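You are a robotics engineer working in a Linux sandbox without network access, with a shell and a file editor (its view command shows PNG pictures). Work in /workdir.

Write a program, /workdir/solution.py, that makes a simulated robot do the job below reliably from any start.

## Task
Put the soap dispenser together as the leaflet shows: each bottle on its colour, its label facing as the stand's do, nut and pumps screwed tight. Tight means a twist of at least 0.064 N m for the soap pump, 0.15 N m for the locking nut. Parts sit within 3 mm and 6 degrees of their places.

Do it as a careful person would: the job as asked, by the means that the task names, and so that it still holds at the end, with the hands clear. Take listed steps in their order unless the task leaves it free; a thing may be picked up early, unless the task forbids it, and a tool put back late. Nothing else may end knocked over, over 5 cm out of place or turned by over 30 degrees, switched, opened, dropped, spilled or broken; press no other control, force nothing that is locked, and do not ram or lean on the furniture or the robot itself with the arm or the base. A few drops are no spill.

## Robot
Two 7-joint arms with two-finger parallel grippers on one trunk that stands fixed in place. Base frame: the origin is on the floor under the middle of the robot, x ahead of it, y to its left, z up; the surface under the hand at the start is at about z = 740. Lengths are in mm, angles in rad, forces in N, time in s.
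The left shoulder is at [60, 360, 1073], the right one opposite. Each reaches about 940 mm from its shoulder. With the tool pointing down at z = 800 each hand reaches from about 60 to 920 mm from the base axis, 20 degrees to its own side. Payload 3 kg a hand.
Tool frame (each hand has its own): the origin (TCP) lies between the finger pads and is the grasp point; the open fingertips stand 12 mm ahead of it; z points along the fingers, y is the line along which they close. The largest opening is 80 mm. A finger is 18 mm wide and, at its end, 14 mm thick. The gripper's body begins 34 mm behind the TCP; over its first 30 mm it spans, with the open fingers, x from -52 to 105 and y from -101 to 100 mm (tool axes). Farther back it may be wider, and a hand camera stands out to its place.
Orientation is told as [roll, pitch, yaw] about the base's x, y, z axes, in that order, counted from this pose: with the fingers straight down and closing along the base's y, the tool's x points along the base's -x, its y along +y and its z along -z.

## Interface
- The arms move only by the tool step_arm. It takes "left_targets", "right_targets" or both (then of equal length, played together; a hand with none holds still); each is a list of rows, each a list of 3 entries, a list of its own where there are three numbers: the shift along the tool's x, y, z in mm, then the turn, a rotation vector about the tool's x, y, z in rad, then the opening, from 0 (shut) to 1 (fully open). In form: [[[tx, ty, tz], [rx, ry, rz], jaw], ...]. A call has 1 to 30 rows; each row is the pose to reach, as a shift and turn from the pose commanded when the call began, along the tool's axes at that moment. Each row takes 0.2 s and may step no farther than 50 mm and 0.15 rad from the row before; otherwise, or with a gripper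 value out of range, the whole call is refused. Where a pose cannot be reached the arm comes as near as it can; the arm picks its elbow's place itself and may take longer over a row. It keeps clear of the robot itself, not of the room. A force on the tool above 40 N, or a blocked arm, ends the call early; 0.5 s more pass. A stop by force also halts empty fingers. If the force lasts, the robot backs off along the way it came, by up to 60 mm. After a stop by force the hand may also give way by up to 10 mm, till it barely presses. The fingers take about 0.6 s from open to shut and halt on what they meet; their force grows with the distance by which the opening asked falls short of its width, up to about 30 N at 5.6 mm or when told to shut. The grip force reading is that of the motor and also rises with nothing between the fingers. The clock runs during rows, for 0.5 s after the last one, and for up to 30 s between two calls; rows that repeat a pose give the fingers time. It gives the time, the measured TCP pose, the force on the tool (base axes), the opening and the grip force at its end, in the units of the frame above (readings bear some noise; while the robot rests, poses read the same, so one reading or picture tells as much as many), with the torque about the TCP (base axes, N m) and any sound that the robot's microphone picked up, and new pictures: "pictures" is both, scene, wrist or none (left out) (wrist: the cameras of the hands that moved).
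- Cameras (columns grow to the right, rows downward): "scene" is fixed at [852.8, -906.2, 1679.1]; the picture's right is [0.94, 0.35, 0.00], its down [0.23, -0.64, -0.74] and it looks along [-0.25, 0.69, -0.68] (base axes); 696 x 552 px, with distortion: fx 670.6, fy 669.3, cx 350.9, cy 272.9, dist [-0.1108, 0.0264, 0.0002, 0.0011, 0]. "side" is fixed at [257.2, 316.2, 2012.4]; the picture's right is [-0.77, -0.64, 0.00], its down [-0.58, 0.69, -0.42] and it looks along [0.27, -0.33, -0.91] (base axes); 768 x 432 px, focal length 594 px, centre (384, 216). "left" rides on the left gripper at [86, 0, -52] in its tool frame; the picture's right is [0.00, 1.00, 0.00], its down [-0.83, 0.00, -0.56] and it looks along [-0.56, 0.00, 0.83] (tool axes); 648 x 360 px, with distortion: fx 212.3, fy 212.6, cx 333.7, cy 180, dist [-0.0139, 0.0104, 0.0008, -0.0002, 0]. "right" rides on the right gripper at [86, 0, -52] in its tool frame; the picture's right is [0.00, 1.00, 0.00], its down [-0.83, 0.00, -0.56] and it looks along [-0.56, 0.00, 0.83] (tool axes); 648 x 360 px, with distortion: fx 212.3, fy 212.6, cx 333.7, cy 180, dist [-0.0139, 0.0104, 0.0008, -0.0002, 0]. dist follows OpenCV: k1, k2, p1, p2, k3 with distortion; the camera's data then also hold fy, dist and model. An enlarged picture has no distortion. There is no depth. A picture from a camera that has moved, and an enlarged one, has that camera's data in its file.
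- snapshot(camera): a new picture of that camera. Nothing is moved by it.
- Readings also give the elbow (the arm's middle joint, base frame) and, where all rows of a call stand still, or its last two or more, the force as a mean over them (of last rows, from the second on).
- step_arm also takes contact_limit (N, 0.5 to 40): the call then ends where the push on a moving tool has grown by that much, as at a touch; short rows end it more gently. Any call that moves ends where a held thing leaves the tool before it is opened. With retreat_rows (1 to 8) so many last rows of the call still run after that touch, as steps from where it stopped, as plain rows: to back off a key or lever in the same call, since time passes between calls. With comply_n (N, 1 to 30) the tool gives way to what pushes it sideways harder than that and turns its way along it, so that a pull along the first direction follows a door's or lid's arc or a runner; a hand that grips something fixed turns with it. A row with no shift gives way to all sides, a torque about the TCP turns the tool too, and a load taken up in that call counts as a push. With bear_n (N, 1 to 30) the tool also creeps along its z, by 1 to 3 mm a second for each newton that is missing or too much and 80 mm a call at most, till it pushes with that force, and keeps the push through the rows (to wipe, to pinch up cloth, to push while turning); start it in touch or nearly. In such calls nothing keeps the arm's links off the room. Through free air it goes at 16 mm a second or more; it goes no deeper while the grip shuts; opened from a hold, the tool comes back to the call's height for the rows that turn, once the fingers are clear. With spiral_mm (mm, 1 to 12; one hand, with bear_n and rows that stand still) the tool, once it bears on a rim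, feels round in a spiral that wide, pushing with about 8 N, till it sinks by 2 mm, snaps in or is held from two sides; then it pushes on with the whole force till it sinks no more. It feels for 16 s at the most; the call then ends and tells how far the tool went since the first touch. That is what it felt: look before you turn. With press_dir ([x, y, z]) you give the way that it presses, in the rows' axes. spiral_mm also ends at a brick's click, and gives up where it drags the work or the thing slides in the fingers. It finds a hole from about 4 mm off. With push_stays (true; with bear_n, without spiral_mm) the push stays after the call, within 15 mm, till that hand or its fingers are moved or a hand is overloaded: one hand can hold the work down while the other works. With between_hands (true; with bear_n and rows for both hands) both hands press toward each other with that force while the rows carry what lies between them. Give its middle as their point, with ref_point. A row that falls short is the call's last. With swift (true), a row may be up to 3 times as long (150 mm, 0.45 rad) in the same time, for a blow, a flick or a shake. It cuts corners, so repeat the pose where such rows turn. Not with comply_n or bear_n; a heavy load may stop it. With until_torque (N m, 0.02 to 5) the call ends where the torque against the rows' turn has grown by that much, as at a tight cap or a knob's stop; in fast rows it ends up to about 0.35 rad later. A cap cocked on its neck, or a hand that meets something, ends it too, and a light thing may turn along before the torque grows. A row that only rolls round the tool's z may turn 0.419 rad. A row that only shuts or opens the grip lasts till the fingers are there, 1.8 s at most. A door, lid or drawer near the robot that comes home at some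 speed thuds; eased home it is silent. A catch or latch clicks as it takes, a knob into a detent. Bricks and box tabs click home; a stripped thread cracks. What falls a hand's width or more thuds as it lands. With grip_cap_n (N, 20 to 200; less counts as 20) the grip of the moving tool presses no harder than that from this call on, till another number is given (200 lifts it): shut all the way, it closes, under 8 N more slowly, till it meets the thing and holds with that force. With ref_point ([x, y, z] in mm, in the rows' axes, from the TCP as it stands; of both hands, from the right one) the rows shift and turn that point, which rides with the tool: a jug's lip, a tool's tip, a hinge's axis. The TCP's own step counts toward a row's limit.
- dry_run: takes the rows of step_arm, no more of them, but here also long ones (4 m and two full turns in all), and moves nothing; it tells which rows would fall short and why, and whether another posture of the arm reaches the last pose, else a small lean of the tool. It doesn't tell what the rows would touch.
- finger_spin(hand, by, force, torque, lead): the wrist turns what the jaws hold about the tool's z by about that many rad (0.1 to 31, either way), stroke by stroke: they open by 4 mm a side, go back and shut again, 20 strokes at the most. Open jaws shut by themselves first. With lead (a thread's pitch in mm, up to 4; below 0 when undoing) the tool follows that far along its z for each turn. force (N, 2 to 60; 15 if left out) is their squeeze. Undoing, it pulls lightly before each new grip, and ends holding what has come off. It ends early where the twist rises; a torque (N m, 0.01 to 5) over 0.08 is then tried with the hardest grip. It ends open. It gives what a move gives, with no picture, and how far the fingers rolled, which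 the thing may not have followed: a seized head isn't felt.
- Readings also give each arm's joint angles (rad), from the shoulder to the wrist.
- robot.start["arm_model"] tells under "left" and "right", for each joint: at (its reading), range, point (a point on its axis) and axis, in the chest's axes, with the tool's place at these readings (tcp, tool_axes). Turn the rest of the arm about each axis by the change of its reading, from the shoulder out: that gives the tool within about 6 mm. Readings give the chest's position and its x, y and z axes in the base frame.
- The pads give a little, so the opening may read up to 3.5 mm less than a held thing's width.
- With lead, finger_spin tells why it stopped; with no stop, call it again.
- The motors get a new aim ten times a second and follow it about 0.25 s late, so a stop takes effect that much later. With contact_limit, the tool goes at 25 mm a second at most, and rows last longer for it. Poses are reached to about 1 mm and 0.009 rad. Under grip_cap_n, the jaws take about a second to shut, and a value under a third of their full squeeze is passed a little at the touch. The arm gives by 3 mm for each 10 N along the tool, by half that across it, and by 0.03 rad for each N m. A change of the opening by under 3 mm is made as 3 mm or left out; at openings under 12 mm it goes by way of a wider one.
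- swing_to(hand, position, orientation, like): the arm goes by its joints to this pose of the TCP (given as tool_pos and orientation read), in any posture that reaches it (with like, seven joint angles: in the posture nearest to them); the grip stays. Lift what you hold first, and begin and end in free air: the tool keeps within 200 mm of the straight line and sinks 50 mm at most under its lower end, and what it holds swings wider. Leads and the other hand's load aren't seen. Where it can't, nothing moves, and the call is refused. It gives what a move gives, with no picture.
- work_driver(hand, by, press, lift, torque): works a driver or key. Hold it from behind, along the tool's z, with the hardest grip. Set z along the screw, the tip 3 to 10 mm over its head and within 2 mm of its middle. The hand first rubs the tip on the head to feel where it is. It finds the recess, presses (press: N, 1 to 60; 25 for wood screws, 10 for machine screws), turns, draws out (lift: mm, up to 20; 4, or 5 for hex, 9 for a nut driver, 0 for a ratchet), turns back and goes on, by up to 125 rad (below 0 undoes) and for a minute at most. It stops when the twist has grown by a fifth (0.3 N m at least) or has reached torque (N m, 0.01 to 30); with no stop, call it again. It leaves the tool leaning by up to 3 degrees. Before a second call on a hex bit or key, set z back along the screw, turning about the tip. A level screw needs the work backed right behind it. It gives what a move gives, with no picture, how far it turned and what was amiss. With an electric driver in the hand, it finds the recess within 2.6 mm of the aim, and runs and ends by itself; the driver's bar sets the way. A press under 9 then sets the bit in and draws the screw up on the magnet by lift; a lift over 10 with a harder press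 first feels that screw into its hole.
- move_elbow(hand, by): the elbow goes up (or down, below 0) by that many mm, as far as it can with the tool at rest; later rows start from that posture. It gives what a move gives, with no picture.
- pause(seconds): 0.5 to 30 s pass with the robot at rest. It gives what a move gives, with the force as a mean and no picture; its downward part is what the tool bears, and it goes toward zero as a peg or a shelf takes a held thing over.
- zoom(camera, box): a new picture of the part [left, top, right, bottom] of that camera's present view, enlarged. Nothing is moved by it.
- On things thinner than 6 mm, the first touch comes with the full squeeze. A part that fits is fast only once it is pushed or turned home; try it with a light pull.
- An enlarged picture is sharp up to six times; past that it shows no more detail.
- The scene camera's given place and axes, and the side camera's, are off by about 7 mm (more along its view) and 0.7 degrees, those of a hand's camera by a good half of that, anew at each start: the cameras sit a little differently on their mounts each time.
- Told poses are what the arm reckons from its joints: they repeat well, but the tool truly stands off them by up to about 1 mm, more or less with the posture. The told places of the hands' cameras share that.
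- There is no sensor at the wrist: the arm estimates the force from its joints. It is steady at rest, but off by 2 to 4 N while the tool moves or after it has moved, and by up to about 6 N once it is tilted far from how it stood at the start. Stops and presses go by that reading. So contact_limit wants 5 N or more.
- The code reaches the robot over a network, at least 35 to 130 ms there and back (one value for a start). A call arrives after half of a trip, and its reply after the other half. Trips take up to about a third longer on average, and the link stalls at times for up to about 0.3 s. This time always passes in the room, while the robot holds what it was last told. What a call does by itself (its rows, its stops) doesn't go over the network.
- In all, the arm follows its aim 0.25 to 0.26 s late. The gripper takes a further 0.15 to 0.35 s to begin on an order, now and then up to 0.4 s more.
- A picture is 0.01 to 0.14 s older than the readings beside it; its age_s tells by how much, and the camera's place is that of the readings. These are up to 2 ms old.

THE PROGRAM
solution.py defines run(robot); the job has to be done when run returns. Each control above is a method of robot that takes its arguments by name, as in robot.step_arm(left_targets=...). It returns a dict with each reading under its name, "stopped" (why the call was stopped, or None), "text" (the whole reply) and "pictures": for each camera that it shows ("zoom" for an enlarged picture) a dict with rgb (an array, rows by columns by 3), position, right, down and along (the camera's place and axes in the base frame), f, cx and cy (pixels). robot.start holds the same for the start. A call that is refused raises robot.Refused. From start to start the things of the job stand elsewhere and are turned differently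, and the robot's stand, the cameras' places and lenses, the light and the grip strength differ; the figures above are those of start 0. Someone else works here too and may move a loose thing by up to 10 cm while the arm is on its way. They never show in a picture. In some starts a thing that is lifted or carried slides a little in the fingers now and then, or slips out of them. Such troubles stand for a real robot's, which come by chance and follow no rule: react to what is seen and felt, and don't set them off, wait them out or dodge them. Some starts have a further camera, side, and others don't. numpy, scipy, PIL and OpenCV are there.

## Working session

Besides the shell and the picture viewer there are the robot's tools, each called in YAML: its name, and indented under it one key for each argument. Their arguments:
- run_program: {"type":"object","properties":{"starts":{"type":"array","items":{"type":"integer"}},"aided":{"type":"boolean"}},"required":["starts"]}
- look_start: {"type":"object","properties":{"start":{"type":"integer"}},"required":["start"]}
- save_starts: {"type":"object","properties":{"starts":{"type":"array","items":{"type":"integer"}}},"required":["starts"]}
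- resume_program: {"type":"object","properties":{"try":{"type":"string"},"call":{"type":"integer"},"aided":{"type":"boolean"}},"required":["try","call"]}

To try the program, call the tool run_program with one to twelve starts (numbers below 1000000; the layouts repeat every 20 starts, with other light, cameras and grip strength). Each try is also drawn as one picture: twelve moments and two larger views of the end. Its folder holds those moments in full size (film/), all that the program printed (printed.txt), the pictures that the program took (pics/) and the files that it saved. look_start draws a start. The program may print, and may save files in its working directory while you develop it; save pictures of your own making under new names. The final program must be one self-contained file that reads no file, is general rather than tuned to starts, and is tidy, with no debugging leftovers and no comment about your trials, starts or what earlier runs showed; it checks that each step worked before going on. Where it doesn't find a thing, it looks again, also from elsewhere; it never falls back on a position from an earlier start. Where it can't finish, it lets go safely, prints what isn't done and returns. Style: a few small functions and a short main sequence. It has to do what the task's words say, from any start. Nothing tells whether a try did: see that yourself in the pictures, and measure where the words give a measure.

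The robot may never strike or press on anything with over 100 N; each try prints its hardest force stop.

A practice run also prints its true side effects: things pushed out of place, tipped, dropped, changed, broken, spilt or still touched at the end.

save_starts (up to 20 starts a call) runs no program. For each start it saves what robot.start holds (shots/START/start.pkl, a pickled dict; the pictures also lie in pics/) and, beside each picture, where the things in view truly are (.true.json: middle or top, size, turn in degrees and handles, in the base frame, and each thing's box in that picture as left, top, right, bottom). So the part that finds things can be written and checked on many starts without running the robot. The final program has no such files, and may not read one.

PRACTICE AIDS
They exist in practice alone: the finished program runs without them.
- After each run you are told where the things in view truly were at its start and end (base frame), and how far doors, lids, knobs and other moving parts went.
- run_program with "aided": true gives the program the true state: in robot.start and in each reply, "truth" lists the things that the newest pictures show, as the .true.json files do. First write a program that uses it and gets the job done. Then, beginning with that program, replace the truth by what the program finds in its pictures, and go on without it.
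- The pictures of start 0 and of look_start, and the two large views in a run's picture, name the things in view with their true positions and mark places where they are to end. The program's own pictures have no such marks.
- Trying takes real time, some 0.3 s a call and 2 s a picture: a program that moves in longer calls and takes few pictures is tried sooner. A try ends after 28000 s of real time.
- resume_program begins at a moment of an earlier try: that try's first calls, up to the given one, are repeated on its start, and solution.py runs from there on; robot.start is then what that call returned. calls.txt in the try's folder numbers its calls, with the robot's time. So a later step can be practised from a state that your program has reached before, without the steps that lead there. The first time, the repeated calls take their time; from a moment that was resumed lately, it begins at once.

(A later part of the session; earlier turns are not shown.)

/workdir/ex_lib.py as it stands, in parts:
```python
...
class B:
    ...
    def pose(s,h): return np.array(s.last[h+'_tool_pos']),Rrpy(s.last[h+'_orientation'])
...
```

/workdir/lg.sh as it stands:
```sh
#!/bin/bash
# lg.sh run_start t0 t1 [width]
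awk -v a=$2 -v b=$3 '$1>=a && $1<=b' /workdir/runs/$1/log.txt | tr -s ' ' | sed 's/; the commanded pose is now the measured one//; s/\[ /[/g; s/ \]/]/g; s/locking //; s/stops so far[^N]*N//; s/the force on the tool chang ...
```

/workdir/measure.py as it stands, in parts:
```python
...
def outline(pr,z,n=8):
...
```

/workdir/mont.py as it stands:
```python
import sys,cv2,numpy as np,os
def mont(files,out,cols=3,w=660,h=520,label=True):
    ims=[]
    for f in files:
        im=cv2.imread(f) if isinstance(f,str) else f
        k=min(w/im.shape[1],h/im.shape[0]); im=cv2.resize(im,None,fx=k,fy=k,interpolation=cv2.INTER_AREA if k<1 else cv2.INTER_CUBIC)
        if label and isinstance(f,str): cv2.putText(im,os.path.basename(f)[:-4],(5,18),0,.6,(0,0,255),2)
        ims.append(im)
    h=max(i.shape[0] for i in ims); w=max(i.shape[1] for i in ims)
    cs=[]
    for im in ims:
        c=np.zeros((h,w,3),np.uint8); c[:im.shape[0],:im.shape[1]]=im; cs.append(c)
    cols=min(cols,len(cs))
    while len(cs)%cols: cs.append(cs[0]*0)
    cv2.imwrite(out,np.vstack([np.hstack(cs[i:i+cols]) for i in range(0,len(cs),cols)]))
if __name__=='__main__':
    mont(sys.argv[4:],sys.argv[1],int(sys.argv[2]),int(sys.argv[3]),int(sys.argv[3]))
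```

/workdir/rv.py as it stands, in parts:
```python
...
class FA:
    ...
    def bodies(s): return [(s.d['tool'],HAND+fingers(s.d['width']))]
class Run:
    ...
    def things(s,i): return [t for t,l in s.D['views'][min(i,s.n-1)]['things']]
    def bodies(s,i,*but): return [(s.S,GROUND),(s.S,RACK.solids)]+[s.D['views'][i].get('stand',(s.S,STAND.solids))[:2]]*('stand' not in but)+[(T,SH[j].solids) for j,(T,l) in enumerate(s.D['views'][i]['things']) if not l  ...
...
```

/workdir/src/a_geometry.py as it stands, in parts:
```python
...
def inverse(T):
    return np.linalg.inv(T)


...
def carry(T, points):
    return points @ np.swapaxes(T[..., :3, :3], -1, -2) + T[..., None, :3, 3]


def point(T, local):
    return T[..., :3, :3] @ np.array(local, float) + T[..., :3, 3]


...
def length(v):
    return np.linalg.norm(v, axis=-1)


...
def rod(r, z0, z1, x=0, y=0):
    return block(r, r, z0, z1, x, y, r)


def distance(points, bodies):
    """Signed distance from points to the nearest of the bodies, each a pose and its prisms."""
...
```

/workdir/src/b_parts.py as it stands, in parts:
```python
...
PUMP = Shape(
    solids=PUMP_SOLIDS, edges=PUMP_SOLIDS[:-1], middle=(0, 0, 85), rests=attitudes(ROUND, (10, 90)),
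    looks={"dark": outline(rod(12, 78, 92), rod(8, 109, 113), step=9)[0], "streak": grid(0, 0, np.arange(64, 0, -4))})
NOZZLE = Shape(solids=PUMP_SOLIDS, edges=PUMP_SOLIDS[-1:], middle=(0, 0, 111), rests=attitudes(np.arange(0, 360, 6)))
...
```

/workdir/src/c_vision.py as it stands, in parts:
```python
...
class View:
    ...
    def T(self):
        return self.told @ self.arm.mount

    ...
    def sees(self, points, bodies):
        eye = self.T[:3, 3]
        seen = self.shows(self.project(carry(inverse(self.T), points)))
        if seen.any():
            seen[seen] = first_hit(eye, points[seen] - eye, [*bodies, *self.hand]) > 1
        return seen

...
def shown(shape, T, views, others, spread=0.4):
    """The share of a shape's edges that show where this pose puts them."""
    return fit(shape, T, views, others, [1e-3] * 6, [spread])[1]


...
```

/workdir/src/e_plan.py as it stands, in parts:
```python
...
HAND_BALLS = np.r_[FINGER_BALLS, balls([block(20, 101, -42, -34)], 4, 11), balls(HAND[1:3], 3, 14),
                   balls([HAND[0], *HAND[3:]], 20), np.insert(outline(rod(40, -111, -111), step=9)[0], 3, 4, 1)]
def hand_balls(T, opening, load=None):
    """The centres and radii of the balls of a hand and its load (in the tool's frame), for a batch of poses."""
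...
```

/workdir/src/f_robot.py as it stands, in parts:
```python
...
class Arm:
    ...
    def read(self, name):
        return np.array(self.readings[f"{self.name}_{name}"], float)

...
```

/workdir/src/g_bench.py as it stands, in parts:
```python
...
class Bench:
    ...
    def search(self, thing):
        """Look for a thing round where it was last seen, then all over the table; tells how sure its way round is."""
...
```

```bash
cd /workdir && ./lg.sh 035_start11 561 593 190 | grep -v None; ./lg.sh 035_start11 636 641 190; ./lg.sh 035_start11 686 690 190
```

```text
561 . 417 r swing 0 [719. 0.4 1068.4] e [0.7 -0.7 0.2] F [-0.5 -1. 0.3] Tz 0.17 w 18.0 g0 j7 -3.5
561 spot nut True 0.5 [678.6 -45.5 762.4] tilt6 yaw-0 cpu 3.0
561 orient [678.6 -45.5 762.4] tilt174 yaw-0 sure 0.94
561 plan nut stage 48 cpu 1.2 right w24 tilt13>8 off[-3.6 -8.4 -0.9 -6.5 2.7 -4.4] cost 17.6 to [415.3 229.9 749.5] tilt180 yaw30
568 . 420 r step_ 1 [718.1 0.7 1067.8] e [-0.2 -0.4 -0.4] F [0.5 -0.1 1.1] Tz 0.14 w 47.1 g0 j7 -3.5
572 . 421 r swing 0 [688. -43.9 954.7] e [-0.4 -0. -0.1] F [-0.4 -0.2 1.3] Tz 0.05 w 47.1 g0 j7 -1.1
572 refit close_in nut v [174] share 0.62 [679.3 -47.4 765.9] tilt177 yaw-0 d[0.7 -1.8 3.5] r[3.4 -3.8 -0.3] TRUE [678.0, -45.0, 759.0] y68 t180
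576 . 423 r step_ 14 [688.3 -47. 823.9] e [-0. -0.5 -0.1] F [0.1 0.1 0.2] Tz 0.09 w 47.1 g0 j7 -1.2
576 refit close_in nut v [174, 175] share 0.64 [679.6 -47.9 767.4] tilt177 yaw-0 d[0.3 -0.6 1.5] r[0.3 -1.3 -0.1] TRUE [678.0, -45.0, 759.0] y68 t180
578 . 425 r step_ 5 [688.1 -46.6 952.6] e [-0.2 -0.1 -0.4] F [0.2 0.1 -0.1] Tz 0.32 w 47.1 g0 j7 -1.2
578 INSTALL nut False
578 plan nut stage 48 cpu 1.2 right w24 tilt9>0 off[1.5 -9. -1.2 -8. 0.2 4.3] cost 14.6 to [415.3 229.9 749.5] tilt180 yaw-0
582 . 426 r step_ 1 [688.1 -46.4 952.7] e [-0.2 0.1 -0.3] F [-0.7 1.1 0.4] Tz 0.29 w 51.0 g0 j7 -1.2
583 . 427 r swing 0 [688.5 -50.7 952.8] e [-0.2 -0.3 -0.4] F [0. -0.6 -0.3] Tz 0.16 w 51.0 g0 j7 -1.1
583 refit close_in nut v [176] share 0.64 [679.3 -48. 768.6] tilt177 yaw-0 d[-0.3 -0. 1.1] r[0.7 -0.4 -0.] TRUE [678.0, -45.0, 759.0] y68 t180
586 . 429 r step_ 13 [688.4 -50.5 826.9] e [0.1 0.1 0.3] F [-1.2 -1.8 0.9] Tz 0.17 w 51.0 g0 j7 -1.1
586 refit close_in nut v [176, 177] share 0.64 [679.3 -48.1 769.] tilt176 yaw-0 d[0. -0.2 0.4] r[0. -0.1 -0.] TRUE [678.0, -45.0, 759.0] y68 t180
587 . 431 r step_ 1 [688.2 -50.7 826.5] e [-0.1 0. -0.1] F [-1.1 -1.9 1.2] Tz 0.17 w 51.0 g0 j7 -1.1
589 . 432 r step_ 9 contact_limit [688.4 -50.5 781.9] e [0.1 0.2 -0.2] F [-0.2 -1.2 2.4] Tz 0.12 w 51.0 g0 j7 -1.1
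591 . 433 r step_ 1 [688.3 -50.5 781.9] e [0. 0.2 -0.2] F [-0.1 -1.2 2.2] Tz 0.12 w 0.0 g26 j7 -1.1
591 MISHAP the fingers didn't get hold of the nut
592 . 434 r step_ 1 [688.3 -50.5 781.9] e [0. 0.2 -0.2] F [-0.1 -1.2 2.2] Tz 0.13 w 0.0 g25 j7 -1.1
593 . 435 r step_ 1 [688.3 -50.5 781.9] e [0. 0.2 -0.2] F [-0.1 -1.2 2.2] Tz 0.13 w 9.9 g0 j7 -1.1
636 . 464 r step_ 1 [687.7 -50.5 824.8] e [-0.1 0.3 0.1] F [0.5 -0.3 -1.7] Tz 0.12 w 56.7 g0 j7 -1.1
639 . 465 r step_ 9 contact_limit [687.7 -50.9 779.6] e [-0.1 -0.1 -0.4] F [-0.9 -0.2 0.2] Tz 0.18 w 56.7 g0 j7 -1.1
640 . 466 r step_ 1 [688.3 -50.7 780.5] e [0.5 0.1 0.5] F [-0.7 -1. 1.6] Tz 0.08 w 0.0 g25 j7 -1.1
640 MISHAP the fingers didn't get hold of the nut
641 . 467 r step_ 1 [688.2 -50.6 780.6] e [0.4 0.2 0.6] F [-0.8 -0.7 1.2] Tz 0.08 w 0.0 g25 j7 -1.1
688 . 498 r step_ 9 contact_limit [687.2 -47. 780.8] e [0.2 0.1 0.3] F [-0.7 -0.8 0.4] Tz 0.14 w 55.2 g0 j7 -1.2
689 . 499 r step_ 1 [687.2 -46.8 781.2] e [0.2 0.3 0.7] F [0.2 -1.1 1.1] Tz 0.16 w 0.0 g23 j7 -1.2
689 MISHAP the fingers didn't get hold of the nut
690 . 500 r step_ 1 [687.2 -46.8 781.1] e [0.2 0.3 0.6] F [0.3 -1.2 1.] Tz 0.16 w 0.0 g23 j7 -1.2
```

```bash
cd /workdir && cat > t38.py <<'E'
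import re,glob,sys,numpy as np
n=0;carries=0
for f in sorted(glob.glob('runs/02[178]_*/log.txt')+glob.glob('runs/03[1345]_*/log.txt')):
    L=open(f).read().split('\n'); n+=1; part=None; last=None;stand=None
    for i,l in enumerate(L):
        if 'calibrate' in l: stand=np.array(re.search(r'\[([^\]]*)\]',l)[1].split(),float)
        m=re.match(r'(\d+) plan (.*?) (fit|stage|push) \d+ cpu \S+ (\w+) (w\w+)',l)
        if m: part=(m[2].split()[-1],m[3],m[5]);carries+=1
        if 'held thing left' in l and '  . ' in l:
            p=np.array(re.search(r'\[([^\]]*)\]',l)[1].split(),float)
            sp=next((x for x in L[i:] if (' spot ' in x and 'True' in x and 'stand' not in x)),'')
            q=np.array(re.search(r'\[([^\]]*)\]',sp)[1].split(),float) if sp else stand
            print(f.split('/')[1][:3]+f.split('/')[1][9:].rjust(3),*part,l.split()[4],(p-stand).round().astype(int).tolist(),'->',(q-stand).round().astype(int).tolist())
print(n,carries)
E
python3 t38.py
```

```text
021 25 bottle fit w42 swing [-54, 177, 296] -> [-127, 143, 22]
021 25 pump stage w41 step_ [-135, -449, 183] -> [-350, -475, 4]
027 32 pump stage w45 swing [12, -304, 218] -> [56, -592, 5]
027 32 bottle fit w42 swing [-239, 259, 279] -> [-210, 92, 11]
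027 36 bottle fit w42 step_ [-240, 263, 267] -> [-166, 253, 21]
027 36 nut fit w24 step_ [-280, 20, 58] -> [-279, 28, -2]
027 38 pump stage w13 step_ [117, -221, 68] -> [78, -180, 17]
028 26 bottle fit w42 step_ [-170, 219, 141] -> [-254, 199, 11]
028 26 bottle fit w42 step_ [-139, 397, 252] -> [-104, 364, 11]
028 26 bottle fit w42 step_ [-18, 397, 132] -> [-17, 381, 40]
028 51 bottle fit w42 step_ [-64, 267, 141] -> [-65, 265, 50]
028 51 pump fit w30 step_ [-239, -319, 150] -> [-306, -441, 4]
028 52 bottle fit w42 step_ [-239, 260, 252] -> [-244, 337, 11]
028 53 bottle fit w42 step_ [-134, 214, 260] -> [-135, 215, 51]
028 53 bottle fit w42 swing [86, 160, 279] -> [16, 230, 23]
031 59 pump stage w41 swing [-135, -78, 234] -> [-211, -124, 5]
031 61 bottle fit w42 swing [26, 178, 279] -> [-36, 245, 22]
031 61 bottle fit w42 step_ [-240, -442, 130] -> [-244, -450, 39]
031 61 bottle stage w42 swing [-181, 441, 213] -> [-300, 419, 11]
031 64 bottle fit w42 step_ [93, 267, 232] -> [93, 265, 51]
031 64 bottle fit w42 step_ [92, 265, 141] -> [96, 269, 51]
031 65 bottle fit w42 step_ [-5, 284, 278] -> [-4, 284, 51]
033 68 bottle fit w42 step_ [-135, 219, 139] -> [-136, 222, 50]
033 68 pump stage w13 step_ [134, -128, 58] -> [190, -123, 4]
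033 68 pump fit w30 step_ [-240, -2, 53] -> [-252, 34, 4]
033 72 pump stage w5 step_ [-170, -263, 70] -> [-164, -235, 15]
033 72 pump stage w41 step_ [45, -174, 192] -> [-6, -180, 17]
033 74 bottle fit w42 step_ [-100, 172, 219] -> [-129, 108, 22]
033 74 pump stage w41 swing [-33, -172, 216] -> [-84, -89, 15]
033 74 pump stage w48 step_ [-235, 210, 211] -> [-198, 118, 4]
033 75 bottle fit w42 step_ [66, 242, 279] -> [1, 274, 23]
033 75 bottle fit w42 step_ [94, 138, 140] -> [92, 138, 51]
033 75 bottle fit w42 step_ [92, 138, 226] -> [93, 137, 51]
033 79 bottle fit w42 swing [-93, 179, 291] -> [-246, 217, 12]
034  0 bottle fit w42 swing [-104, -62, 286] -> [-122, -75, 66]
034  0 bottle stage w42 step_ [-228, 287, 160] -> [-233, 276, 11]
034  0 bar fit w52 step_ [-130, 0, 176] -> [-119, 0, 15]
034  0 bar fit w52 swing [-47, -3, 201] -> [-68, -8, 20]
034 10 pump stage w45 step_ [-103, -88, 146] -> [-55, -79, 15]
034 13 bottle stage w42 step_ [-19, 400, 173] -> [-45, 390, 12]
034 17 bottle fit w42 swing [-61, 145, 282] -> [-149, 190, 23]
034 17 bottle stage w42 step_ [-178, 194, 145] -> [-147, 196, 23]
034 22 nut fit w24 step_ [-10, -122, 205] -> [-2, 34, 121]
034 22 nut stage w24 swing [-58, -87, 192] -> [-69, -172, 120]
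034 22 nut fit w24 step_ [-70, -172, 172] -> [-71, -176, 120]
034 22 nut fit w24 step_ [-71, -176, 172] -> [-74, -176, 120]
034 22 nut fit w24 step_ [-74, -176, 200] -> [-40, -12, 121]
034 22 nut fit w24 step_ [-43, -12, 204] -> [-77, -148, 120]
034 22 nut fit w24 step_ [-78, -148, 201] -> [0, 0, 0]
034  3 pump fit w30 step_ [-89, -346, 144] -> [-76, -319, 4]
034  4 bottle fit w42 swing [-66, 76, 279] -> [-48, 175, 22]
034  4 bottle stage w42 step_ [-20, 397, 214] -> [75, 422, 12]
034  4 pump stage w41 swing [-151, 41, 222] -> [-280, 181, 4]
034  6 bottle stage w42 step_ [106, 30, 182] -> [106, 43, 35]
034  6 bottle stage w42 swing [-259, 245, 250] -> [-396, 216, 12]
034  6 bar fit w52 step_ [-129, 0, 148] -> [-115, 0, 16]
034  6 nut fit w24 swing [-195, -105, 201] -> [-177, -78, 10]
034  9 bar fit w52 step_ [-128, 0, 62] -> [-113, 0, 16]
035 12 bottle stage w42 step_ [-242, 259, 153] -> [-344, 247, 11]
035 12 bottle stage w42 step_ [-374, 248, 211] -> [-323, 239, 12]
035 15 bottle fit w42 swing [26, 201, 282] -> [33, 358, 12]
035 19 bottle fit w42 step_ [-36, 263, 140] -> [-36, 263, 51]
035 19 bottle fit w42 swing [-12, 202, 281] -> [-13, 209, 50]
035  2 nut stage w28 step_ [-258, -163, 21] -> [-256, -182, -1]
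035  2 nut stage w24 step_ [-254, -175, 56] -> [-252, -181, -1]
035  4 pump stage w41 step_ [77, -175, 75] -> [60, -168, 16]
035  9 pump stage w41 step_ [-9, 432, 177] -> [158, 615, 5]
035  9 bottle fit w42 swing [-257, 87, 208] -> [-310, 93, 12]
035  9 bottle fit w42 step_ [15, 250, 141] -> [15, 250, 52]
76 1196
```

```bash
cd /workdir && ./lg.sh 035_start8 820 828 190 | grep -v None; ./lg.sh 035_start8 1030 1035 190; grep -n "spot leaflet" runs/035_start8/log.txt; grep "force" runs/035_start22/log.txt | grep -v "changed by as much" | cut -c1-330 | tr -s ' '; cat rv.py | head -30
```

```text
820 . 599 l swing 0 [779.5 34.9 949.7] e [-0.2 0.6 0.1] F [-0.3 0.6 -0.3] Tz -0.16 w 63.2 g0 j7 -3.0
820 refit close_in pump v [246] share 0.62 [789.5 42.6 756.4] tilt81 yaw165 d[-1.1 -0.2 -0.9] r[0. 0. 0.1] TRUE [797.0, 68.0, 750.0] y7 t80
824 . 601 l step_ 13 [778.4 34.1 821.] e [-0.3 0. 0.8] F [0.8 -0.4 0.2] Tz -0.09 w 63.2 g0 j7 -3.0
824 refit close_in pump v [246, 247] share 0.61 [789.5 42.8 756.6] tilt81 yaw165 d[0.1 0.2 0.2] r[-0.1 0. -0.1] TRUE [797.0, 68.0, 750.0] y7 t80
824 . 603 l step_ 1 [778.4 34.4 820.9] e [-0.4 0. 0.7] F [0.8 -0.4 0.1] Tz -0.1 w 63.2 g0 j7 -3.0
827 . 604 l step_ 9 contact_limit [779.7 34.1 780.8] e [0.9 -0.3 5.3] F [0.5 1. 0.1] Tz -0.18 w 63.2 g0 j7 -3.0 the left forearm leant on something, up to 16 N
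827 MISHAP the hand met something on its way to the pump
828 . 605 l step_ 1 [780.1 34.2 780.9] e [0.4 0.1 0.1] F [0.4 0.7 0.] Tz -0.22 w 63.2 g0 j7 -3.0 the left forearm leant on something, up to 18 N
828 . 606 l step_ 1 [780.1 34.2 780.8] e [0.4 0.1 0.] F [0.4 0.7 -0.1] Tz -0.23 w 63.2 g0 j7 -3.0 the left forearm leant on something, up to 18 N
1031 . 731 r step_ 14 [766.9 -18. 815.8] e [-0.3 0.4 -0.3] F [0.8 -0.1 2.1] Tz 0.11 w 11.9 g0 j7 -2.0
1031 refit close_in pump v [293, 294] share 0.6 [798. 17.7 755.7] tilt90 yaw-179 d[0.1 -0.3 0.6] r[-0.5 -0. 0.] TRUE [800.0, 45.0, 754.0] y2 t90
1032 . 733 r step_ 1 [767. -18. 815.9] e [-0.3 0.6 -0.2] F [0.8 0.6 0.3] Tz 0.16 w 11.9 g0 j7 -2.0
1034 . 734 r step_ 9 contact_limit [768.4 -16.8 775.9] e [1.1 1.8 3.9] F [0.7 -0.6 -0.5] Tz 0.18 w 11.9 g0 j7 -2.0 the right forearm leant on something, up to 12 N
1034 MISHAP the hand met something on its way to the pump
1035 . 735 r step_ 1 [768.4 -16.9 776.] e [0. -0.1 0.1] F [0.9 -0.5 -0.4] Tz 0.18 w 11.9 g0 j7 -2.0 the right forearm leant on something, up to 13 N
19:37 spot leaflet True 0.49 [809.5  72.2 756.3] tilt30 yaw-1 cpu 2.1
142 . 114 r step_ 15 contact_limit [485.6 169.6 770.8] e [0.1 0.2 7. ] F [-1.6 -1.6 1.8] Tz 0.03 w 40.5 g28 j7 -0.5 stops so far: 1, the hardest at 40 N stopped in row 15 (right hand): the force on the tool passed its limit at 40 N (the readings are from after the stop); the commanded pose is now the measured one
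"""replay views of a run"""
import os
os.environ['OPENBLAS_NUM_THREADS']='1'
import time,sys,pickle,glob
from mont import mont
for f in sorted(glob.glob('/workdir/src/[a-h]_*.py')): exec(compile(open(f).read(),f,'exec'))
np.set_printoptions(suppress=True,linewidth=200,precision=2)
SH=[LEAFLET,BAR,*BOTTLES.values(),NUT,PUMP,PUMP,PUMP]
class FA:
    def __init__(s,m,d): s.mount,s.d,s.T=m,d,d["tool"]
    def bodies(s): return [(s.d['tool'],HAND+fingers(s.d['width']))]
class Run:
    def __init__(s,n):
        s.D=pickle.load(open(f'runs/{n}/V.pkl','rb'));s.F=sorted(glob.glob(f'runs/{n}/pics/*_zoom.png'),key=lambda f:int(os.path.basename(f).split('_')[0]));s.S=s.D['stand'];s.n=len(s.D['views'])
    def __getitem__(s,i):
        d=s.D['views'][i];v=View(dict(d,rgb=cv2.imread(s.F[i])[:,:,::-1].copy()),FA(s.D['mounts'][d['hand']],d),d['wide']);v.d=d;return v
    def things(s,i): return [t for t,l in s.D['views'][min(i,s.n-1)]['things']]
    def bodies(s,i,*but): return [(s.S,GROUND),(s.S,RACK.solids)]+[s.D['views'][i].get('stand',(s.S,STAND.solids))[:2]]*('stand' not in but)+[(T,SH[j].solids) for j,(T,l) in enumerate(s.D['views'][i]['things']) if not l and j not in but]
def draw(v,items=(),about=None,half=80,out=300):
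    k=out/max(v.rgb.shape);a=cv2.resize(v.rgb[:,:,::-1],None,fx=k,fy=k,interpolation=cv2.INTER_AREA);o=np.zeros(2)+(k-1)/2
    if about is not None:
        l=point(inverse(v.T),about);u=v.project(l)
        k=out/(2*half*v.f/l[2]);o=out/2-k*u
        a=cv2.warpAffine(v.rgb[:,:,::-1],np.array([[k,0,o[0]],[0,k,o[1]]]),(out,out),flags=cv2.INTER_CUBIC)
    eye=v.T[:3,3]
    for sh,T in items:
        P=carry(T,sh.contour(point(inverse(T),eye))[0]);ok=first_hit(eye,P-eye,[(t,s.solids) for s,t in items]+list(v.hand))>1
        for p in v.project(carry(inverse(v.T),P[ok])):
            if v.shows(p): cv2.circle(a,tuple(np.round((p*k+o)*8).astype(int)),5,(0,0,255),-1,cv2.LINE_AA,3)
    return a
```

```bash
cd /workdir && grep -c "leant" runs/0[23]*/log.txt | grep -v ":0"; grep -h "  \. " runs/02[178]_*/log.txt runs/03[1345]_*/log.txt | sed 's/.*j7 [-0-9.]*//' | sed 's/[0-9.]\+/#/g; s/left/X/g; s/right/X/g; s/stops so far: #, the hardest at # N//' | sort | uniq -c | sort -rn | cut -c1-230; ./lg.sh 035_start22 105 146 200 | grep -v None | tail -22
```

```text
runs/035_start12/log.txt:12
runs/035_start8/log.txt:12
  29931 
   1447  
    764  stopped in row # (X hand): the force on the tool changed by as much as was asked; the commanded pose now lies on the row's line, as far along as the tool got
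    164  stopped in row # (X hand): the torque grew by the amount asked; the commanded pose is now the measured one
    130  fingers rolled: # strokes: # stopped: the twist at the wrist rose to the torque asked for
     59  heard: thud
     42  fingers rolled: # strokes: #
     32  stopped in row # (X hand): the held thing X the tool; the commanded pose is now the measured one
     29   stopped in row # (X hand): the force on the tool changed by as much as was asked; the commanded pose now lies on the row's line, as far along as the tool got
     24  the X forearm leant on something, up to # N
     16  heard: thud stopped (X hand): the held thing X the tool; the commanded pose is now the measured one
     13  heard: thud stopped in row # (X hand): the held thing X the tool; the commanded pose is now the measured one
     10  the X tool went since the first touch: [-#, -#, -#]
     10   fingers rolled: # strokes: # stopped: the twist at the wrist rose to the torque asked for
      9  the X tool went since the first touch: [-#, -#, -#] stopped in row # (X hand): it sank and bears again, or is held from two sides; the commanded pose is now the measured one
      6   fingers rolled: # strokes: #
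      5  the X tool went since the first touch: [#, -#, -#] stopped in row # (X hand): it sank and bears again, or is held from two sides; the commanded pose is now the measured one
      5  heard: thud 
      4  the X tool went since the first touch: [-#, #, -#]
      4  the X tool went since the first touch: [#, -#, -#]
      4   stopped in row # (X hand): the held thing X the tool; the commanded pose is now the measured one
      3  the X tool went since the first touch: [-#, #, -#] stopped in row # (X hand): it sank and bears again, or is held from two sides; the commanded pose is now the measured one
      3  stopped (X hand): the held thing X the tool; the commanded pose is now the measured one
      2  the X tool went since the first touch: [-#, #, #] stopped in row # (X hand): it sank and bears again, or is held from two sides; the commanded pose is now the measured one
      2  X hand out of reach, approached as far as the arm can: row # (row #: the arm would meet the other arm; short by # mm and # rad)
      2   stopped: the force on the tool passed its limit at # N (the readings are from after the stop); the commanded pose is now the measured one fingers rolled: # strokes: #
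      2   stopped in row # (X hand): the torque grew by the amount asked; the commanded pose is now the measured one
      2   stopped in row # (X hand): the force on the tool passed its limit at # N (the readings are from after the stop); the commanded pose is now the measured one
      1  the X tool went since the first touch: [-#, -#, #]
      1  the X tool went since the first touch: [-#, #, #]
      1  the X tool went since the first touch: [#, #, -#] stopped in row # (X hand): it sank and bears again, or is held from two sides; the commanded pose is now the measured one
      1  the X tool went since the first touch: [#, #, #]
      1  heard: thud, thud stopped (X hand): the held thing X the tool; the commanded pose is now the measured one
120 refit close_in pump v [59] share 0.63 [775.8 -54.9 765.8] tilt91 yaw-102 d[-0.3 0.3 0.1] r[0.1 0.4 0.4] TRUE [750.0, -46.0, 764.0] y77 t90
123 . 101 r step_ 13 [786.5 -57.7 827.4] e [0.2 -0.4 0.3] F [-0.8 -1.3 0.5] Tz -0.08 w 54.0 g0 j7 -1.2
123 refit close_in pump v [59, 60] share 0.63 [775.8 -54.9 765.8] tilt91 yaw-102 d[-0. 0. -0.] r[-0. -0. -0.] TRUE [750.0, -46.0, 764.0] y77 t90
124 . 103 r step_ 1 [786.4 -57.6 827.5] e [0.1 -0.3 0.4] F [-0.7 -1.3 0.] Tz -0.11 w 54.0 g0 j7 -1.2
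126 . 104 r step_ 9 contact_limit [786.1 -57.4 782.1] e [-0.2 -0.1 0.] F [0.1 -0.3 2.2] Tz 0.08 w 54.0 g0 j7 -1.2
128 . 105 r step_ 1 [786. -57.4 782.] e [-0.3 -0.1 -0.1] F [0.3 -0.1 2.1] Tz 0.05 w 40.8 g28 j7 -1.2
129 . 106 r step_ 1 [786. -57.5 790.1] e [-0.3 -0.2 -1.] F [-0.8 0.3 0.9] Tz 0.08 w 40.8 g27 j7 -1.2
130 . 107 r step_ 3 [786.3 -57.4 827.5] e [-0. -0.1 0.4] F [0.6 -1. 2.2] Tz -0.19 w 40.8 g27 j7 -1.2
132 . 108 r step_ 5 [786.7 -57.4 967.7] e [0.4 -0.1 -0.5] F [-0.3 0. 1.1] Tz -0.04 w 40.8 g28 j7 -1.2
134 . 109 r swing 0 [484.4 166.8 968.4] e [-0.7 -0.3 -0.1] F [-0.1 -0.2 0.2] Tz 0.03 w 40.8 g28 j7 -0.4
134 inhand pump v 61 share 0.48 0.72 [2.2 0. -0.8 -1.7 2.7 3.5] UPDATED [473.2 167.2 953.] tilt92 yaw-105 TRUE [448.0, 177.0, 952.0] y71 t91
137 . 111 r step_ 13 [485.3 169.4 815.3] e [-0.2 0. -0.5] F [0.2 -2.2 2.3] Tz 0.0 w 40.8 g28 j7 -0.5
137 inhand pump v 62 share 0.7 0.7 [1. -0. -0.5 0.3 -1.9 0.5] kept [474.7 169.8 799.4] tilt90 yaw-103 TRUE [449.0, 178.0, 798.0] y77 t89
138 . 113 r step_ 1 [485.2 169.4 815.6] e [-0.3 0. -0.2] F [0.2 -1.9 1.9] Tz 0.01 w 40.8 g27 j7 -0.5
142 . 114 r step_ 15 contact_limit [485.6 169.6 770.8] e [0.1 0.2 7.] F [-1.6 -1.6 1.8] Tz 0.03 w 40.5 g28 j7 -0.5  stopped in row 15 (right hand): the force on the tool passed its limit at 40 N (the 
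143 . 115 r step_ 1 [485.5 169.6 770.8] e [-0.1 0. 0.] F [-1.9 -1.2 1.6] Tz 0.04 w 49.5 g0 j7 -0.5 
144 . 116 r step_ 3 [484. 168.2 801.] e [-0.4 -0.1 0.3] F [-1.1 -0.1 0.3] Tz 0.03 w 49.5 g0 j7 -0.5 
145 . 117 r step_ 1 [483.6 168. 820.4] e [-0.8 -0.3 -0.3] F [-2. -0.5 0.5] Tz -0.05 w 49.5 g0 j7 -0.5 
146 . 119 r step_ 5 [484.3 167.8 949.3] e [-0.1 -0.5 0.7] F [0.1 -0.3 0.3] Tz -0.01 w 49.5 g0 j7 -0.5 
146 refit withdraw pump v [63, 64] share 0.67 [473.8 164.8 755.1] tilt91 yaw-105 d[-1.3 -5.2 0.1] r[0.1 0.6 -2.] TRUE [449.0, 175.0, 754.0] y74 t90
146 orient [473.8 164.8 755.1] tilt91 yaw-105 sure 1.00
146 plan yellow fit 1 cpu 0.2 left w42 tilt0>0 off[0. 0. 0. 0. 0. 0.] cost 4.7 to [754.9 172.1 811.] tilt0 yaw0
```

```bash
cd /workdir && grep -B4 "leant" runs/035_start12/log.txt runs/035_start8/log.txt | grep -E "refit|contact_limit" | tr -s ' ' | cut -c1-200 | sed 's/runs.035_//; s/.log.txt//; s/share.*//'
```

```text
start12-1525 refit close_in pump v [358] 
start12-1529 refit close_in pump v [358, 359] 
start12:1532 . 980 l step_ 9 contact_limit [841.8 120. 762.7] e [ 0.1 -0.1 1. ] F [ 3.1 -0.6 2.9] Tz 0.0 w 10.3 g0 j7 0.4 the left forearm leant on something, up to 13 N
start12-1577 refit close_in pump v [362] 
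start12-1580 refit close_in pump v [362, 363] 
start12:1584 . 997 r step_ 9 contact_limit [818.7 -78.1 777.9] e [0.7 0.4 4. ] F [-0.4 1.1 -2.2] Tz 0.02 w 27.2 g0 j7 -2.1 the right forearm leant on something, up to 10 N
start12-1621 refit close_in pump v [366] 
start12-1625 refit close_in pump v [366, 367] 
start12:1628 . 1011 r step_ 9 contact_limit [825.7 -73.4 782.7] e [2.2 1.9 7.3] F [-0.4 3. -0.9] Tz -0.15 w 8.5 g0 j7 -2.1 the right forearm leant on something, up to 21 N
start8-820 refit close_in pump v [246] 
start8-824 refit close_in pump v [246, 247] 
start8:827 . 604 l step_ 9 contact_limit [779.7 34.1 780.8] e [ 0.9 -0.3 5.3] F [0.5 1. 0.1] Tz -0.18 w 63.2 g0 j7 -3.0 the left forearm leant on something, up to 16 N
start8-1028 refit close_in pump v [293] 
start8-1031 refit close_in pump v [293, 294] 
start8:1034 . 734 r step_ 9 contact_limit [768.4 -16.8 775.9] e [1.1 1.8 3.9] F [ 0.7 -0.6 -0.5] Tz 0.18 w 11.9 g0 j7 -2.0 the right forearm leant on something, up to 12 N
start8-1078 refit close_in pump v [299] 
start8-1082 refit close_in pump v [299, 300] 
start8:1085 . 757 r step_ 9 contact_limit [773. -40.7 776.4] e [0.9 0.7 4.2] F [ 0.7 -0.7 0.4] Tz 0.33 w 20.8 g0 j7 -2.0 the right forearm leant on something, up to 12 N
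```

```bash
cd /workdir && cat > t39.py <<'E'
from rv import *
np.set_printoptions(precision=0)
for run,v,p in (('12',359,[841.8,120,762.7]),('12',363,[818.7,-78.1,777.9]),('12',367,[825.7,-73.4,782.7]),('8',247,[779.7,34.1,780.8]),('8',294,[768.4,-16.8,775.9]),('8',300,[773,-40.7,776.4])):
    R=Run('035_start'+run);d=R.D['views'][v];T=d['tool'].copy();T[:3,3]=p
    c,r=hand_balls(T,d['width'])
    print(run,v,'tool x',np.round(T[:3,0]*100),'z',np.round(T[:3,2]*100))
    B=R.bodies(v)
    for name,b in (('stand',B[2]),('leaflet',B[3]),('rack',B[1])):
        g=distance(c,[b])-r; up=HAND_BALLS[:,2]<-95; i=np.flatnonzero(up)[g[up].argmin()]
        P=carry(b[0],np.vstack([outline(*[(x,y,z,z,a,bb,rr) for z in np.linspace(z0,z1,40)],step=3)[0] for x,y,z0,z1,a,bb,rr in b[1]]))
        L=carry(inverse(T),P); L=L[L[:,2]<-90]
        if len(L):
            k=length(L[:,:2]).argmin(); print('   ',name,'gap %.0f'%g[i],'ball',HAND_BALLS[i],'nearest to axis',L[k],'r %.0f'%length(L[k,:2]))
E
python3 t39.py
```

```text
12 359 tool x [-92.   0. -38.] z [ 38.  -0. -92.]
    stand gap 18 ball [  66.    0. -113.   12.] nearest to axis [  66.  -29. -138.] r 72
    leaflet gap 78 ball [ -40.    0. -111.    4.] nearest to axis [-152.   -5.  -94.] r 152
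    rack gap 260 ball [   4.  -81. -120.   20.] nearest to axis [  48. -357.  -91.] r 361
12 363 tool x [ 82. -52.  22.] z [ 19. -10. -98.]
    stand gap 14 ball [  -4.   81. -120.   20.] nearest to axis [ -61.   33. -103.] r 70
    leaflet gap 53 ball [  78.    0. -101.   12.] nearest to axis [124. -67. -90.] r 140
12 367 tool x [ 83. -50.  23.] z [ 23.  -8. -97.]
    stand gap 18 ball [  -4.   81. -120.   20.] nearest to axis [ -65.   36. -102.] r 74
    leaflet gap 52 ball [  78.    0. -101.   12.] nearest to axis [108. -94. -91.] r 143
8 247 tool x [ 85. -42.  33.] z [ 29. -16. -94.]
    stand gap 18 ball [  -4.   81. -120.   20.] nearest to axis [ -65.   25. -111.] r 69
    leaflet gap 53 ball [  78.    0. -101.   12.] nearest to axis [132. -66. -90.] r 148
8 294 tool x [ 84. -50.  23.] z [ 21.  -9. -97.]
    stand gap 10 ball [  -4.   81. -120.   20.] nearest to axis [ -58.   30. -106.] r 66
    leaflet gap 51 ball [  78.    0. -101.   12.] nearest to axis [120. -74. -92.] r 141
8 300 tool x [ 85. -46.  27.] z [ 24. -13. -96.]
    stand gap 13 ball [  -4.   81. -120.   20.] nearest to axis [ -59.   32. -108.] r 67
    leaflet gap 50 ball [  78.    0. -101.   12.] nearest to axis [113. -85. -91.] r 141
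```

```bash
cd /workdir && grep -E "DROP|atseat|screwed" runs/035_start4/log.txt | cut -c1-120; t=$(grep "screwed pump" runs/035_start4/log.txt | grep " y4 " | cut -d' ' -f1); ./lg.sh 035_start4 $((t-75)) $t 170 | grep -v None | head -48
```

```text
186 DROP green bottle [  9.4 -28.  234.4]
363 DROP locking nut [  -7.  -193.   191.3]
911 screwed locking nut True TRUE [654.0, -158.0, 873.0] y140 t0
932 DROP pump [-46.9  24.9 269.8]
1080 screwed pump True TRUE [651.0, 22.0, 850.0] y-90 t0
1107 DROP pump [ -2.8 -52.2 269.7]
1223 screwed pump True TRUE [651.0, -40.0, 850.0] y-93 t0
1254 DROP pump [-35.6 -43.3 269.7]
1429 screwed pump True TRUE [655.0, -106.0, 850.0] y4 t0
1354 . 918 l step_ 1 [544.1 -122.4 770.6] e [0.1 0.1 0.5] F [1.6 3.4 0.2] Tz 0.01 w 29.1 g26 j7 -1.3
1355 . 919 l step_ 1 [544.1 -122. 779.6] e [0.1 0.5 0.5] F [0.9 2.1 0.6] Tz 0.05 w 29.1 g26 j7 -1.3
1357 . 920 l step_ 3 [544. -122.3 815.4] e [-0. 0.2 0.3] F [0. 1. -0.1] Tz 0.06 w 29.1 g26 j7 -1.3
1358 . 921 l step_ 5 [544.3 -121.6 957.1] e [0.3 0.9 0.5] F [-0.4 1.5 0.9] Tz 0.06 w 29.1 g26 j7 -1.4
1361 . 922 l swing 0 [526.9 -82.7 987.5] e [0.3 1. -0.1] F [0.5 0.8 0.2] Tz 0.05 w 29.1 g26 j7 -0.0
1363 . 923 l swing 0 [650.5 -101.5 1021.7] e [0.6 0.2 -0.] F [-0.5 3.7 4.1] Tz -0.46 w 29.1 g26 j7 1.1
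1363 inhand pump v 318 share 0.61 0.66 [-1.3 0.3 -0.6 -0.1 3.1 0.2] UPDATED [655. -101.4 1021.2] tilt3 yaw120 TRUE [656.0, -104.0, 993.0] y28 t2
1363 refit check_stand stand v [319] share 0.66 [654.7 -39.9 761.6] tilt0 yaw-0 d[0. 0. 0.] r[-0. -0. -0.] TRUE [655.0, -40.0, 813.0] y-90 t0
1365 . 926 l step_ 3 [649.7 -101.6 988.8] e [-0.2 0.4 0.5] F [-0.5 1.3 4.6] Tz -0.15 w 29.1 g27 j7 1.2
1365 inhand pump v 320 share 0.65 0.65 [-0.9 -0.4 0.4 0. -0.7 -0.] kept [654.2 -101.5 988.5] tilt0 yaw120 TRUE [656.0, -105.0, 961.0] y28 t1
1365 refit check_stand stand v [321] share 0.65 [654.7 -39.9 761.6] tilt0 yaw-0 d[0. 0. 0.] r[-0. -0. -0.] TRUE [655.0, -40.0, 813.0] y-90 t0
1366 . 929 l step_ 1 [649.8 -101.6 988.7] e [-0.1 0.4 0.4] F [-0.4 1.1 4.4] Tz -0.13 w 29.1 g26 j7 1.2
1372 . 930 l step_ 30 contact_limit [650.3 -101.5 884.3] e [0.4 0.5 3.5] F [-0.7 3.9 7.3] Tz -0.28 w 29.1 g26 j7 1.3
1374 . 931 l step_ 1 [650.3 -101.5 884.4] e [0.4 0.5 3.6] F [-0.6 3.7 0.4] Tz -0.29 w 47.9 g0 j7 1.3
1375 . 932 l step_ 4 [622.6 -100.2 892.1] e [0.1 0.3 -3.4] F [-0.6 1.9 4.] Tz -0.23 w 47.9 g0 j7 1.3
1376 . 933 l step_ 1 [622.5 -100.7 911.8] e [-0.1 -0.5 -0.3] F [-0.3 3.5 0.4] Tz -0.44 w 47.9 g0 j7 1.3
1378 . 935 l step_ 4 [621.7 -100.6 1015.9] e [-0.9 -0.4 -0.6] F [-0.9 2.4 2.] Tz -0.25 w 47.9 g0 j7 1.1
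1378 refit withdraw pump v [322, 323] share 0.65 [654.8 -101.9 883.] tilt0 yaw120 d[0. -0.5 -1.] r[-0.2 0. 0.] TRUE [657.0, -105.0, 856.0] y28 t0
1378 orient [654.8 -101.9 883.] tilt0 yaw121 sure 1.00
1378 refit check_stand stand v [324] share 0.52 [654.7 -39.9 761.6] tilt0 yaw-0 d[0. 0. 0.] r[-0. -0. -0.] TRUE [655.0, -40.0, 813.0] y-90 t0
1380 . 938 l step_ 1 [621.7 -100.6 1016.] e [-0.9 -0.4 -0.5] F [-0.8 2.4 2.] Tz -0.24 w 52.0 g0 j7 1.1
1382 . 939 l swing 0 [642.6 -78.3 1021.1] e [-0. 0.2 0.1] F [0.1 1. 1.1] Tz -0.02 w 52.0 g0 j7 0.3
1384 . 940 l swing 0 [654.9 -102.3 946.7] e [0.1 -0.4 -0.3] F [-1. 1.4 1.9] Tz 0.14 w 52.0 g0 j7 -0.4
1384 refit close_in pump v [325] share 0.67 [655.3 -101.9 882.9] tilt0 yaw121 d[0.5 -0. -0.1] r[0. 0. 0.] TRUE [657.0, -105.0, 856.0] y28 t0
1385 . 942 l step_ 2 [655.1 -102.1 932.9] e [-0.2 -0.2 0.5] F [1.5 2.8 -0.5] Tz 0.1 w 52.0 g0 j7 -0.4
1385 refit close_in pump v [325, 326] share 0.65 [655.4 -102.1 882.9] tilt0 yaw121 d[0.1 -0.2 -0.1] r[0. -0. 0.] TRUE [657.0, -105.0, 856.0] y28 t0
1386 . 944 l step_ 1 [655.1 -102.1 932.8] e [-0.3 -0. 0.4] F [1.5 2.9 -0.6] Tz 0.09 w 52.0 g0 j7 -0.4
1388 . 945 l step_ 10 contact_limit [654.8 -102.2 887.1] e [-0.6 -0.1 -0.3] F [0. 1.2 1.1] Tz 0.21 w 52.0 g0 j7 -0.4
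1390 . 946 l step_ 1 [654.8 -102.2 887.1] e [-0.6 -0.1 -0.3] F [0. 1.2 0.8] Tz 0.22 w 29.6 g19 j7 -0.4
1390 orient [655.4 -102.1 882.9] tilt0 yaw22 sure 1.00
1392 . 947 l step_ 2 [655.9 -102.4 890.5] e [0.5 -0.3 0.1] F [-0.7 0.6 -1.] Tz 0.15 w 28.7 g16 j7 0.0
1392 . 948 l step_ 1 [655.6 -102.1 894.] e [0.2 -0. -0.4] F [-0.7 1.1 0.] Tz 0.05 w 28.7 g16 j7 0.0
1393 . 949 l step_ 2 [655.3 -102.5 894.1] e [-0.1 -0.4 -0.3] F [1.3 1.7 2.3] Tz 0.01 w 28.7 g16 j7 -0.4
1394 . 950 l step_ 1 [655.5 -102.6 887.7] e [0.1 -0.5 0.3] F [-0.9 3.2 2.3] Tz 0.12 w 28.7 g17 j7 -0.4
1396 . 951 l step_ 8 until_torque [655.6 -102.7 886.3] e [0.2 -0.6 0.4] F [-1.2 3.8 4.7] Tz 0.09 w 28.7 g16 j7 -3.2
1400 . 952 l step_ 10 [655.7 -102.1 885.2] e [0.3 -0. -0.7] F [0.2 1.3 0.4] Tz 0.08 w 28.7 g18 j7 -0.3
1402 . 953 l step_ 8 until_torque [655.6 -102.1 884.4] e [0.2 -0. -0.] F [0.5 2. 1.9] Tz 0.12 w 28.7 g18 j7 -3.2
1406 . 954 l step_ 10 [655.1 -102.4 884.1] e [-0.3 -0.3 -0.3] F [1.5 2.9 1.1] Tz 0.19 w 28.7 g17 j7 -0.2
1408 . 955 l step_ 8 until_torque [655.4 -101.9 882.7] e [0. 0.2 -0.2] F [2. -0.2 2.5] Tz 0.1 w 28.7 g16 j7 -3.2
1412 . 956 l step_ 10 [655.4 -101.9 883.2] e [0. 0.2 0.3] F [0.4 3.1 0.9] Tz 0.15 w 28.7 g18 j7 -0.3
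1414 . 957 l step_ 8 until_torque [654.9 -102.4 881.9] e [-0.5 -0.3 0.4] F [-0.2 1. 2.3] Tz 0.08 w 28.7 g18 j7 -3.1
1418 . 958 l step_ 10 [655. -102.6 881.5] e [-0.4 -0.5 0.] F [-0.4 4.1 -0.7] Tz 0.09 w 28.7 g18 j7 -0.2
1419 . 959 l step_ 1 [655.3 -103. 881.3] e [-0.1 -0.9 -0.2] F [1. 2.6 0.6] Tz 0.23 w 28.7 g18 j7 -0.3
1420 . 960 l step_ 1 [655.1 -103. 881.3] e [-0.3 -0.9 -0.2] F [0.6 2.3 2.4] Tz 0.19 w 28.7 g18 j7 -0.3
1421 . 961 l step_ 1 [655.4 -102.7 881.3] e [0. -0.6 -0.2] F [-1.7 1.2 0.6] Tz 0.13 w 28.7 g18 j7 -0.4
1421 . 962 l step_ 1 [655.4 -102.7 881.3] e [0. -0.6 -0.2] F [0.3 2.1 1.4] Tz 0.14 w 28.7 g18 j7 -0.4
1422 . 963 l step_ 1 [655.3 -102.7 881.3] e [-0.1 -0.6 -0.2] F [-0.1 3.4 0.1] Tz 0.31 w 28.7 g18 j7 -0.5
1423 . 964 l step_ 1 [655.4 -102.6 881.3] e [0. -0.5 -0.2] F [0.7 4.1 0.1] Tz 0.08 w 43.7 g0 j7 -0.5
```

```bash
cd /workdir && grep -h "screwed pump" runs/02[78]_*/log.txt runs/03[345]_*/log.txt | sed 's/.* y\(-\?[0-9]*\) t.*/\1/' | sort -n | uniq -c | awk '{printf "%s:%s ", $2, $1}'; echo; cat > t40.py <<'E'
from rv import *
import re
np.set_printoptions(precision=2)
def prof(R,vs,T):
    views=[R[i] for i in vs]; th=R.things(vs[-1]); j=6+int(np.argmin([length(point(t,PUMP.middle)-point(T,PUMP.middle)) for t in th[6:]]))
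    others=R.bodies(vs[-1],j)
    views = [view for view in views if view.sees(carry(T, outline(rod(18, 111, 111))[0]), others).any()]
    return views,others
def f(T,views,others):
    s=np.array([shown(NOZZLE,t,views,others,.6) for t in T@NOZZLE.rests]);k=s.argmax();far=abs((np.arange(60)-k+30)%60-30)>5
    o=(np.arange(60)-k+30)%60-30
    return 6*(k+np.average(o,weights=(abs(o)<2.4)*(s**8+1e-12))),s.max(),s[far].max()
for run in sys.argv[1:]:
    R=Run(run);L=open(f'runs/{run}/log.txt').read().split('\n');W=None
    for i,l in enumerate(L):
        m=re.search(r'refit (withdraw|close_in) pump v \[(\d+), (\d+)\] share \S+ \[([^\]]*)\] tilt0 .*TRUE .* y(\S+)',l)
        if m and float(m[4].split()[2])>881:
            T=pose(np.array(m[4].split(),float)-PUMP.middle);v,o=prof(R,[int(m[2]),int(m[3])],T);y=float(m[5])+90
            e=lambda r:'%4.0f %.2f %.2f |'%((r[0]-y+180)%360-180,*r[1:])
            if m[1]=='withdraw': W=v;print(run[9:],'%4.0f'%y,e(f(T,v,o)),end='')
            elif W is not None: print(e(f(T,v,o)),e(f(T,v+W,o)));W=None
E
python3 t40.py 035_start4 035_start9 035_start1 035_start7 035_start14 035_start19
```

```text
-160:1 -134:1 -97:2 -96:4 -95:4 -94:11 -93:30 -92:18 -91:19 -90:14 -89:10 -88:3 -87:7 -86:7 -85:4 -84:5 -83:1 -82:3 -81:2 -79:1 -77:1 -64:1 4:2 153:1 
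4  -13   -1 0.65 0.45 |   0 0.64 0.53 |    0 0.69 0.47 |
4   15    1 0.69 0.46 |   1 0.61 0.49 |    1 0.69 0.50 |
4  118    4 0.63 0.50 |   1 0.62 0.61 |    1 0.68 0.50 |
9  -83   -2 0.62 0.42 |  -0 0.61 0.35 |   -1 0.68 0.36 |
9   77    1 0.65 0.46 |  -0 0.54 0.40 |   -0 0.62 0.44 |
9  244   -2 0.65 0.37 |  -1 0.60 0.48 |    1 0.54 0.43 |
1  240   -1 0.68 0.38 |  -0 0.66 0.46 |    1 0.71 0.42 |
1  245   -2 0.64 0.40 |   0 0.64 0.35 |   -0 0.69 0.34 |
1  256    3 0.45 0.24 |   2 0.62 0.42 |    2 0.60 0.40 |
7  -43   -3 0.69 0.49 |   0 0.57 0.50 |    0 0.68 0.47 |
7  118    2 0.68 0.36 |   2 0.60 0.42 |   -1 0.62 0.37 |
7  -45   -1 0.66 0.54 |   2 0.57 0.41 |    1 0.62 0.42 |
14  242    5 0.39 0.24 |  -1 0.62 0.37 |   -0 0.56 0.37 |
14    0   -2 0.62 0.47 |   0 0.61 0.31 |   -0 0.64 0.34 |
19  102    2 0.65 0.39 |  -0 0.64 0.39 |   -1 0.68 0.37 |
19  260   -2 0.69 0.39 |  -2 0.61 0.39 |    1 0.62 0.37 |
19  -45   -2 0.64 0.35 |   2 0.54 0.39 |   -0 0.58 0.37 |
```

```bash
cd /workdir && for f in $(grep -l "screwed pump" runs/02[78]_*/log.txt runs/03[345]_*/log.txt); do grep -E "orient|screwed pump|refit close_in pump" $f | grep -B3 -E "screwed pump.* y(-160|-134|-64|4|153) " | tr -s ' ' | sed 's/share.*tilt/tilt/; s/ d\[.*TRUE/ TRUE/' | tail -3 | sed "s|^|${f:5:11} |" | cut -c1-150; done
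```

```text
027_start32 834 orient [704.2 -39.2 883.1] tilt0 yaw-120 sure 1.00
027_start32 870 orient [704.6 -39.2 877.1] tilt0 yaw-115 sure 1.00
027_start32 870 screwed pump True TRUE [706.0, -37.0, 850.0] y153 t0
027_start36 854 orient [753.6 -53.3 882.8] tilt0 yaw-29 sure 1.00
027_start36 887 orient [755.5 -52.7 877. ] tilt0 yaw-47 sure 1.00
027_start36 887 screwed pump True TRUE [752.0, -50.0, 850.0] y-134 t0
027_start37 580 orient [654.5 10.2 883.1] tilt0 yaw-56 sure 1.00
027_start37 617 orient [654.4 10.5 876.9] tilt0 yaw-71 sure 1.00
027_start37 617 screwed pump True TRUE [653.0, 13.0, 850.0] y-160 t0
028_start29 689 orient [653.8 -1.8 883. ] tilt0 yaw27 sure 1.00
028_start29 727 orient [654.4 -2.6 877. ] tilt0 yaw94 sure 1.00
028_start29 727 screwed pump True TRUE [654.0, -6.0, 850.0] y4 t0
028_start51 577 orient [653.4 163.7 883. ] tilt0 yaw-116 sure 1.00
028_start51 635 orient [654.8 164.6 876.9] tilt0 yaw27 sure 1.00
028_start51 635 screwed pump True TRUE [651.0, 163.0, 850.0] y-64 t0
035_start4/ 1390 orient [ 655.4 -102.1 882.9] tilt0 yaw22 sure 1.00
035_start4/ 1429 orient [ 654.1 -102.2 876.8] tilt0 yaw92 sure 1.00
035_start4/ 1429 screwed pump True TRUE [655.0, -106.0, 850.0] y4 t0
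```

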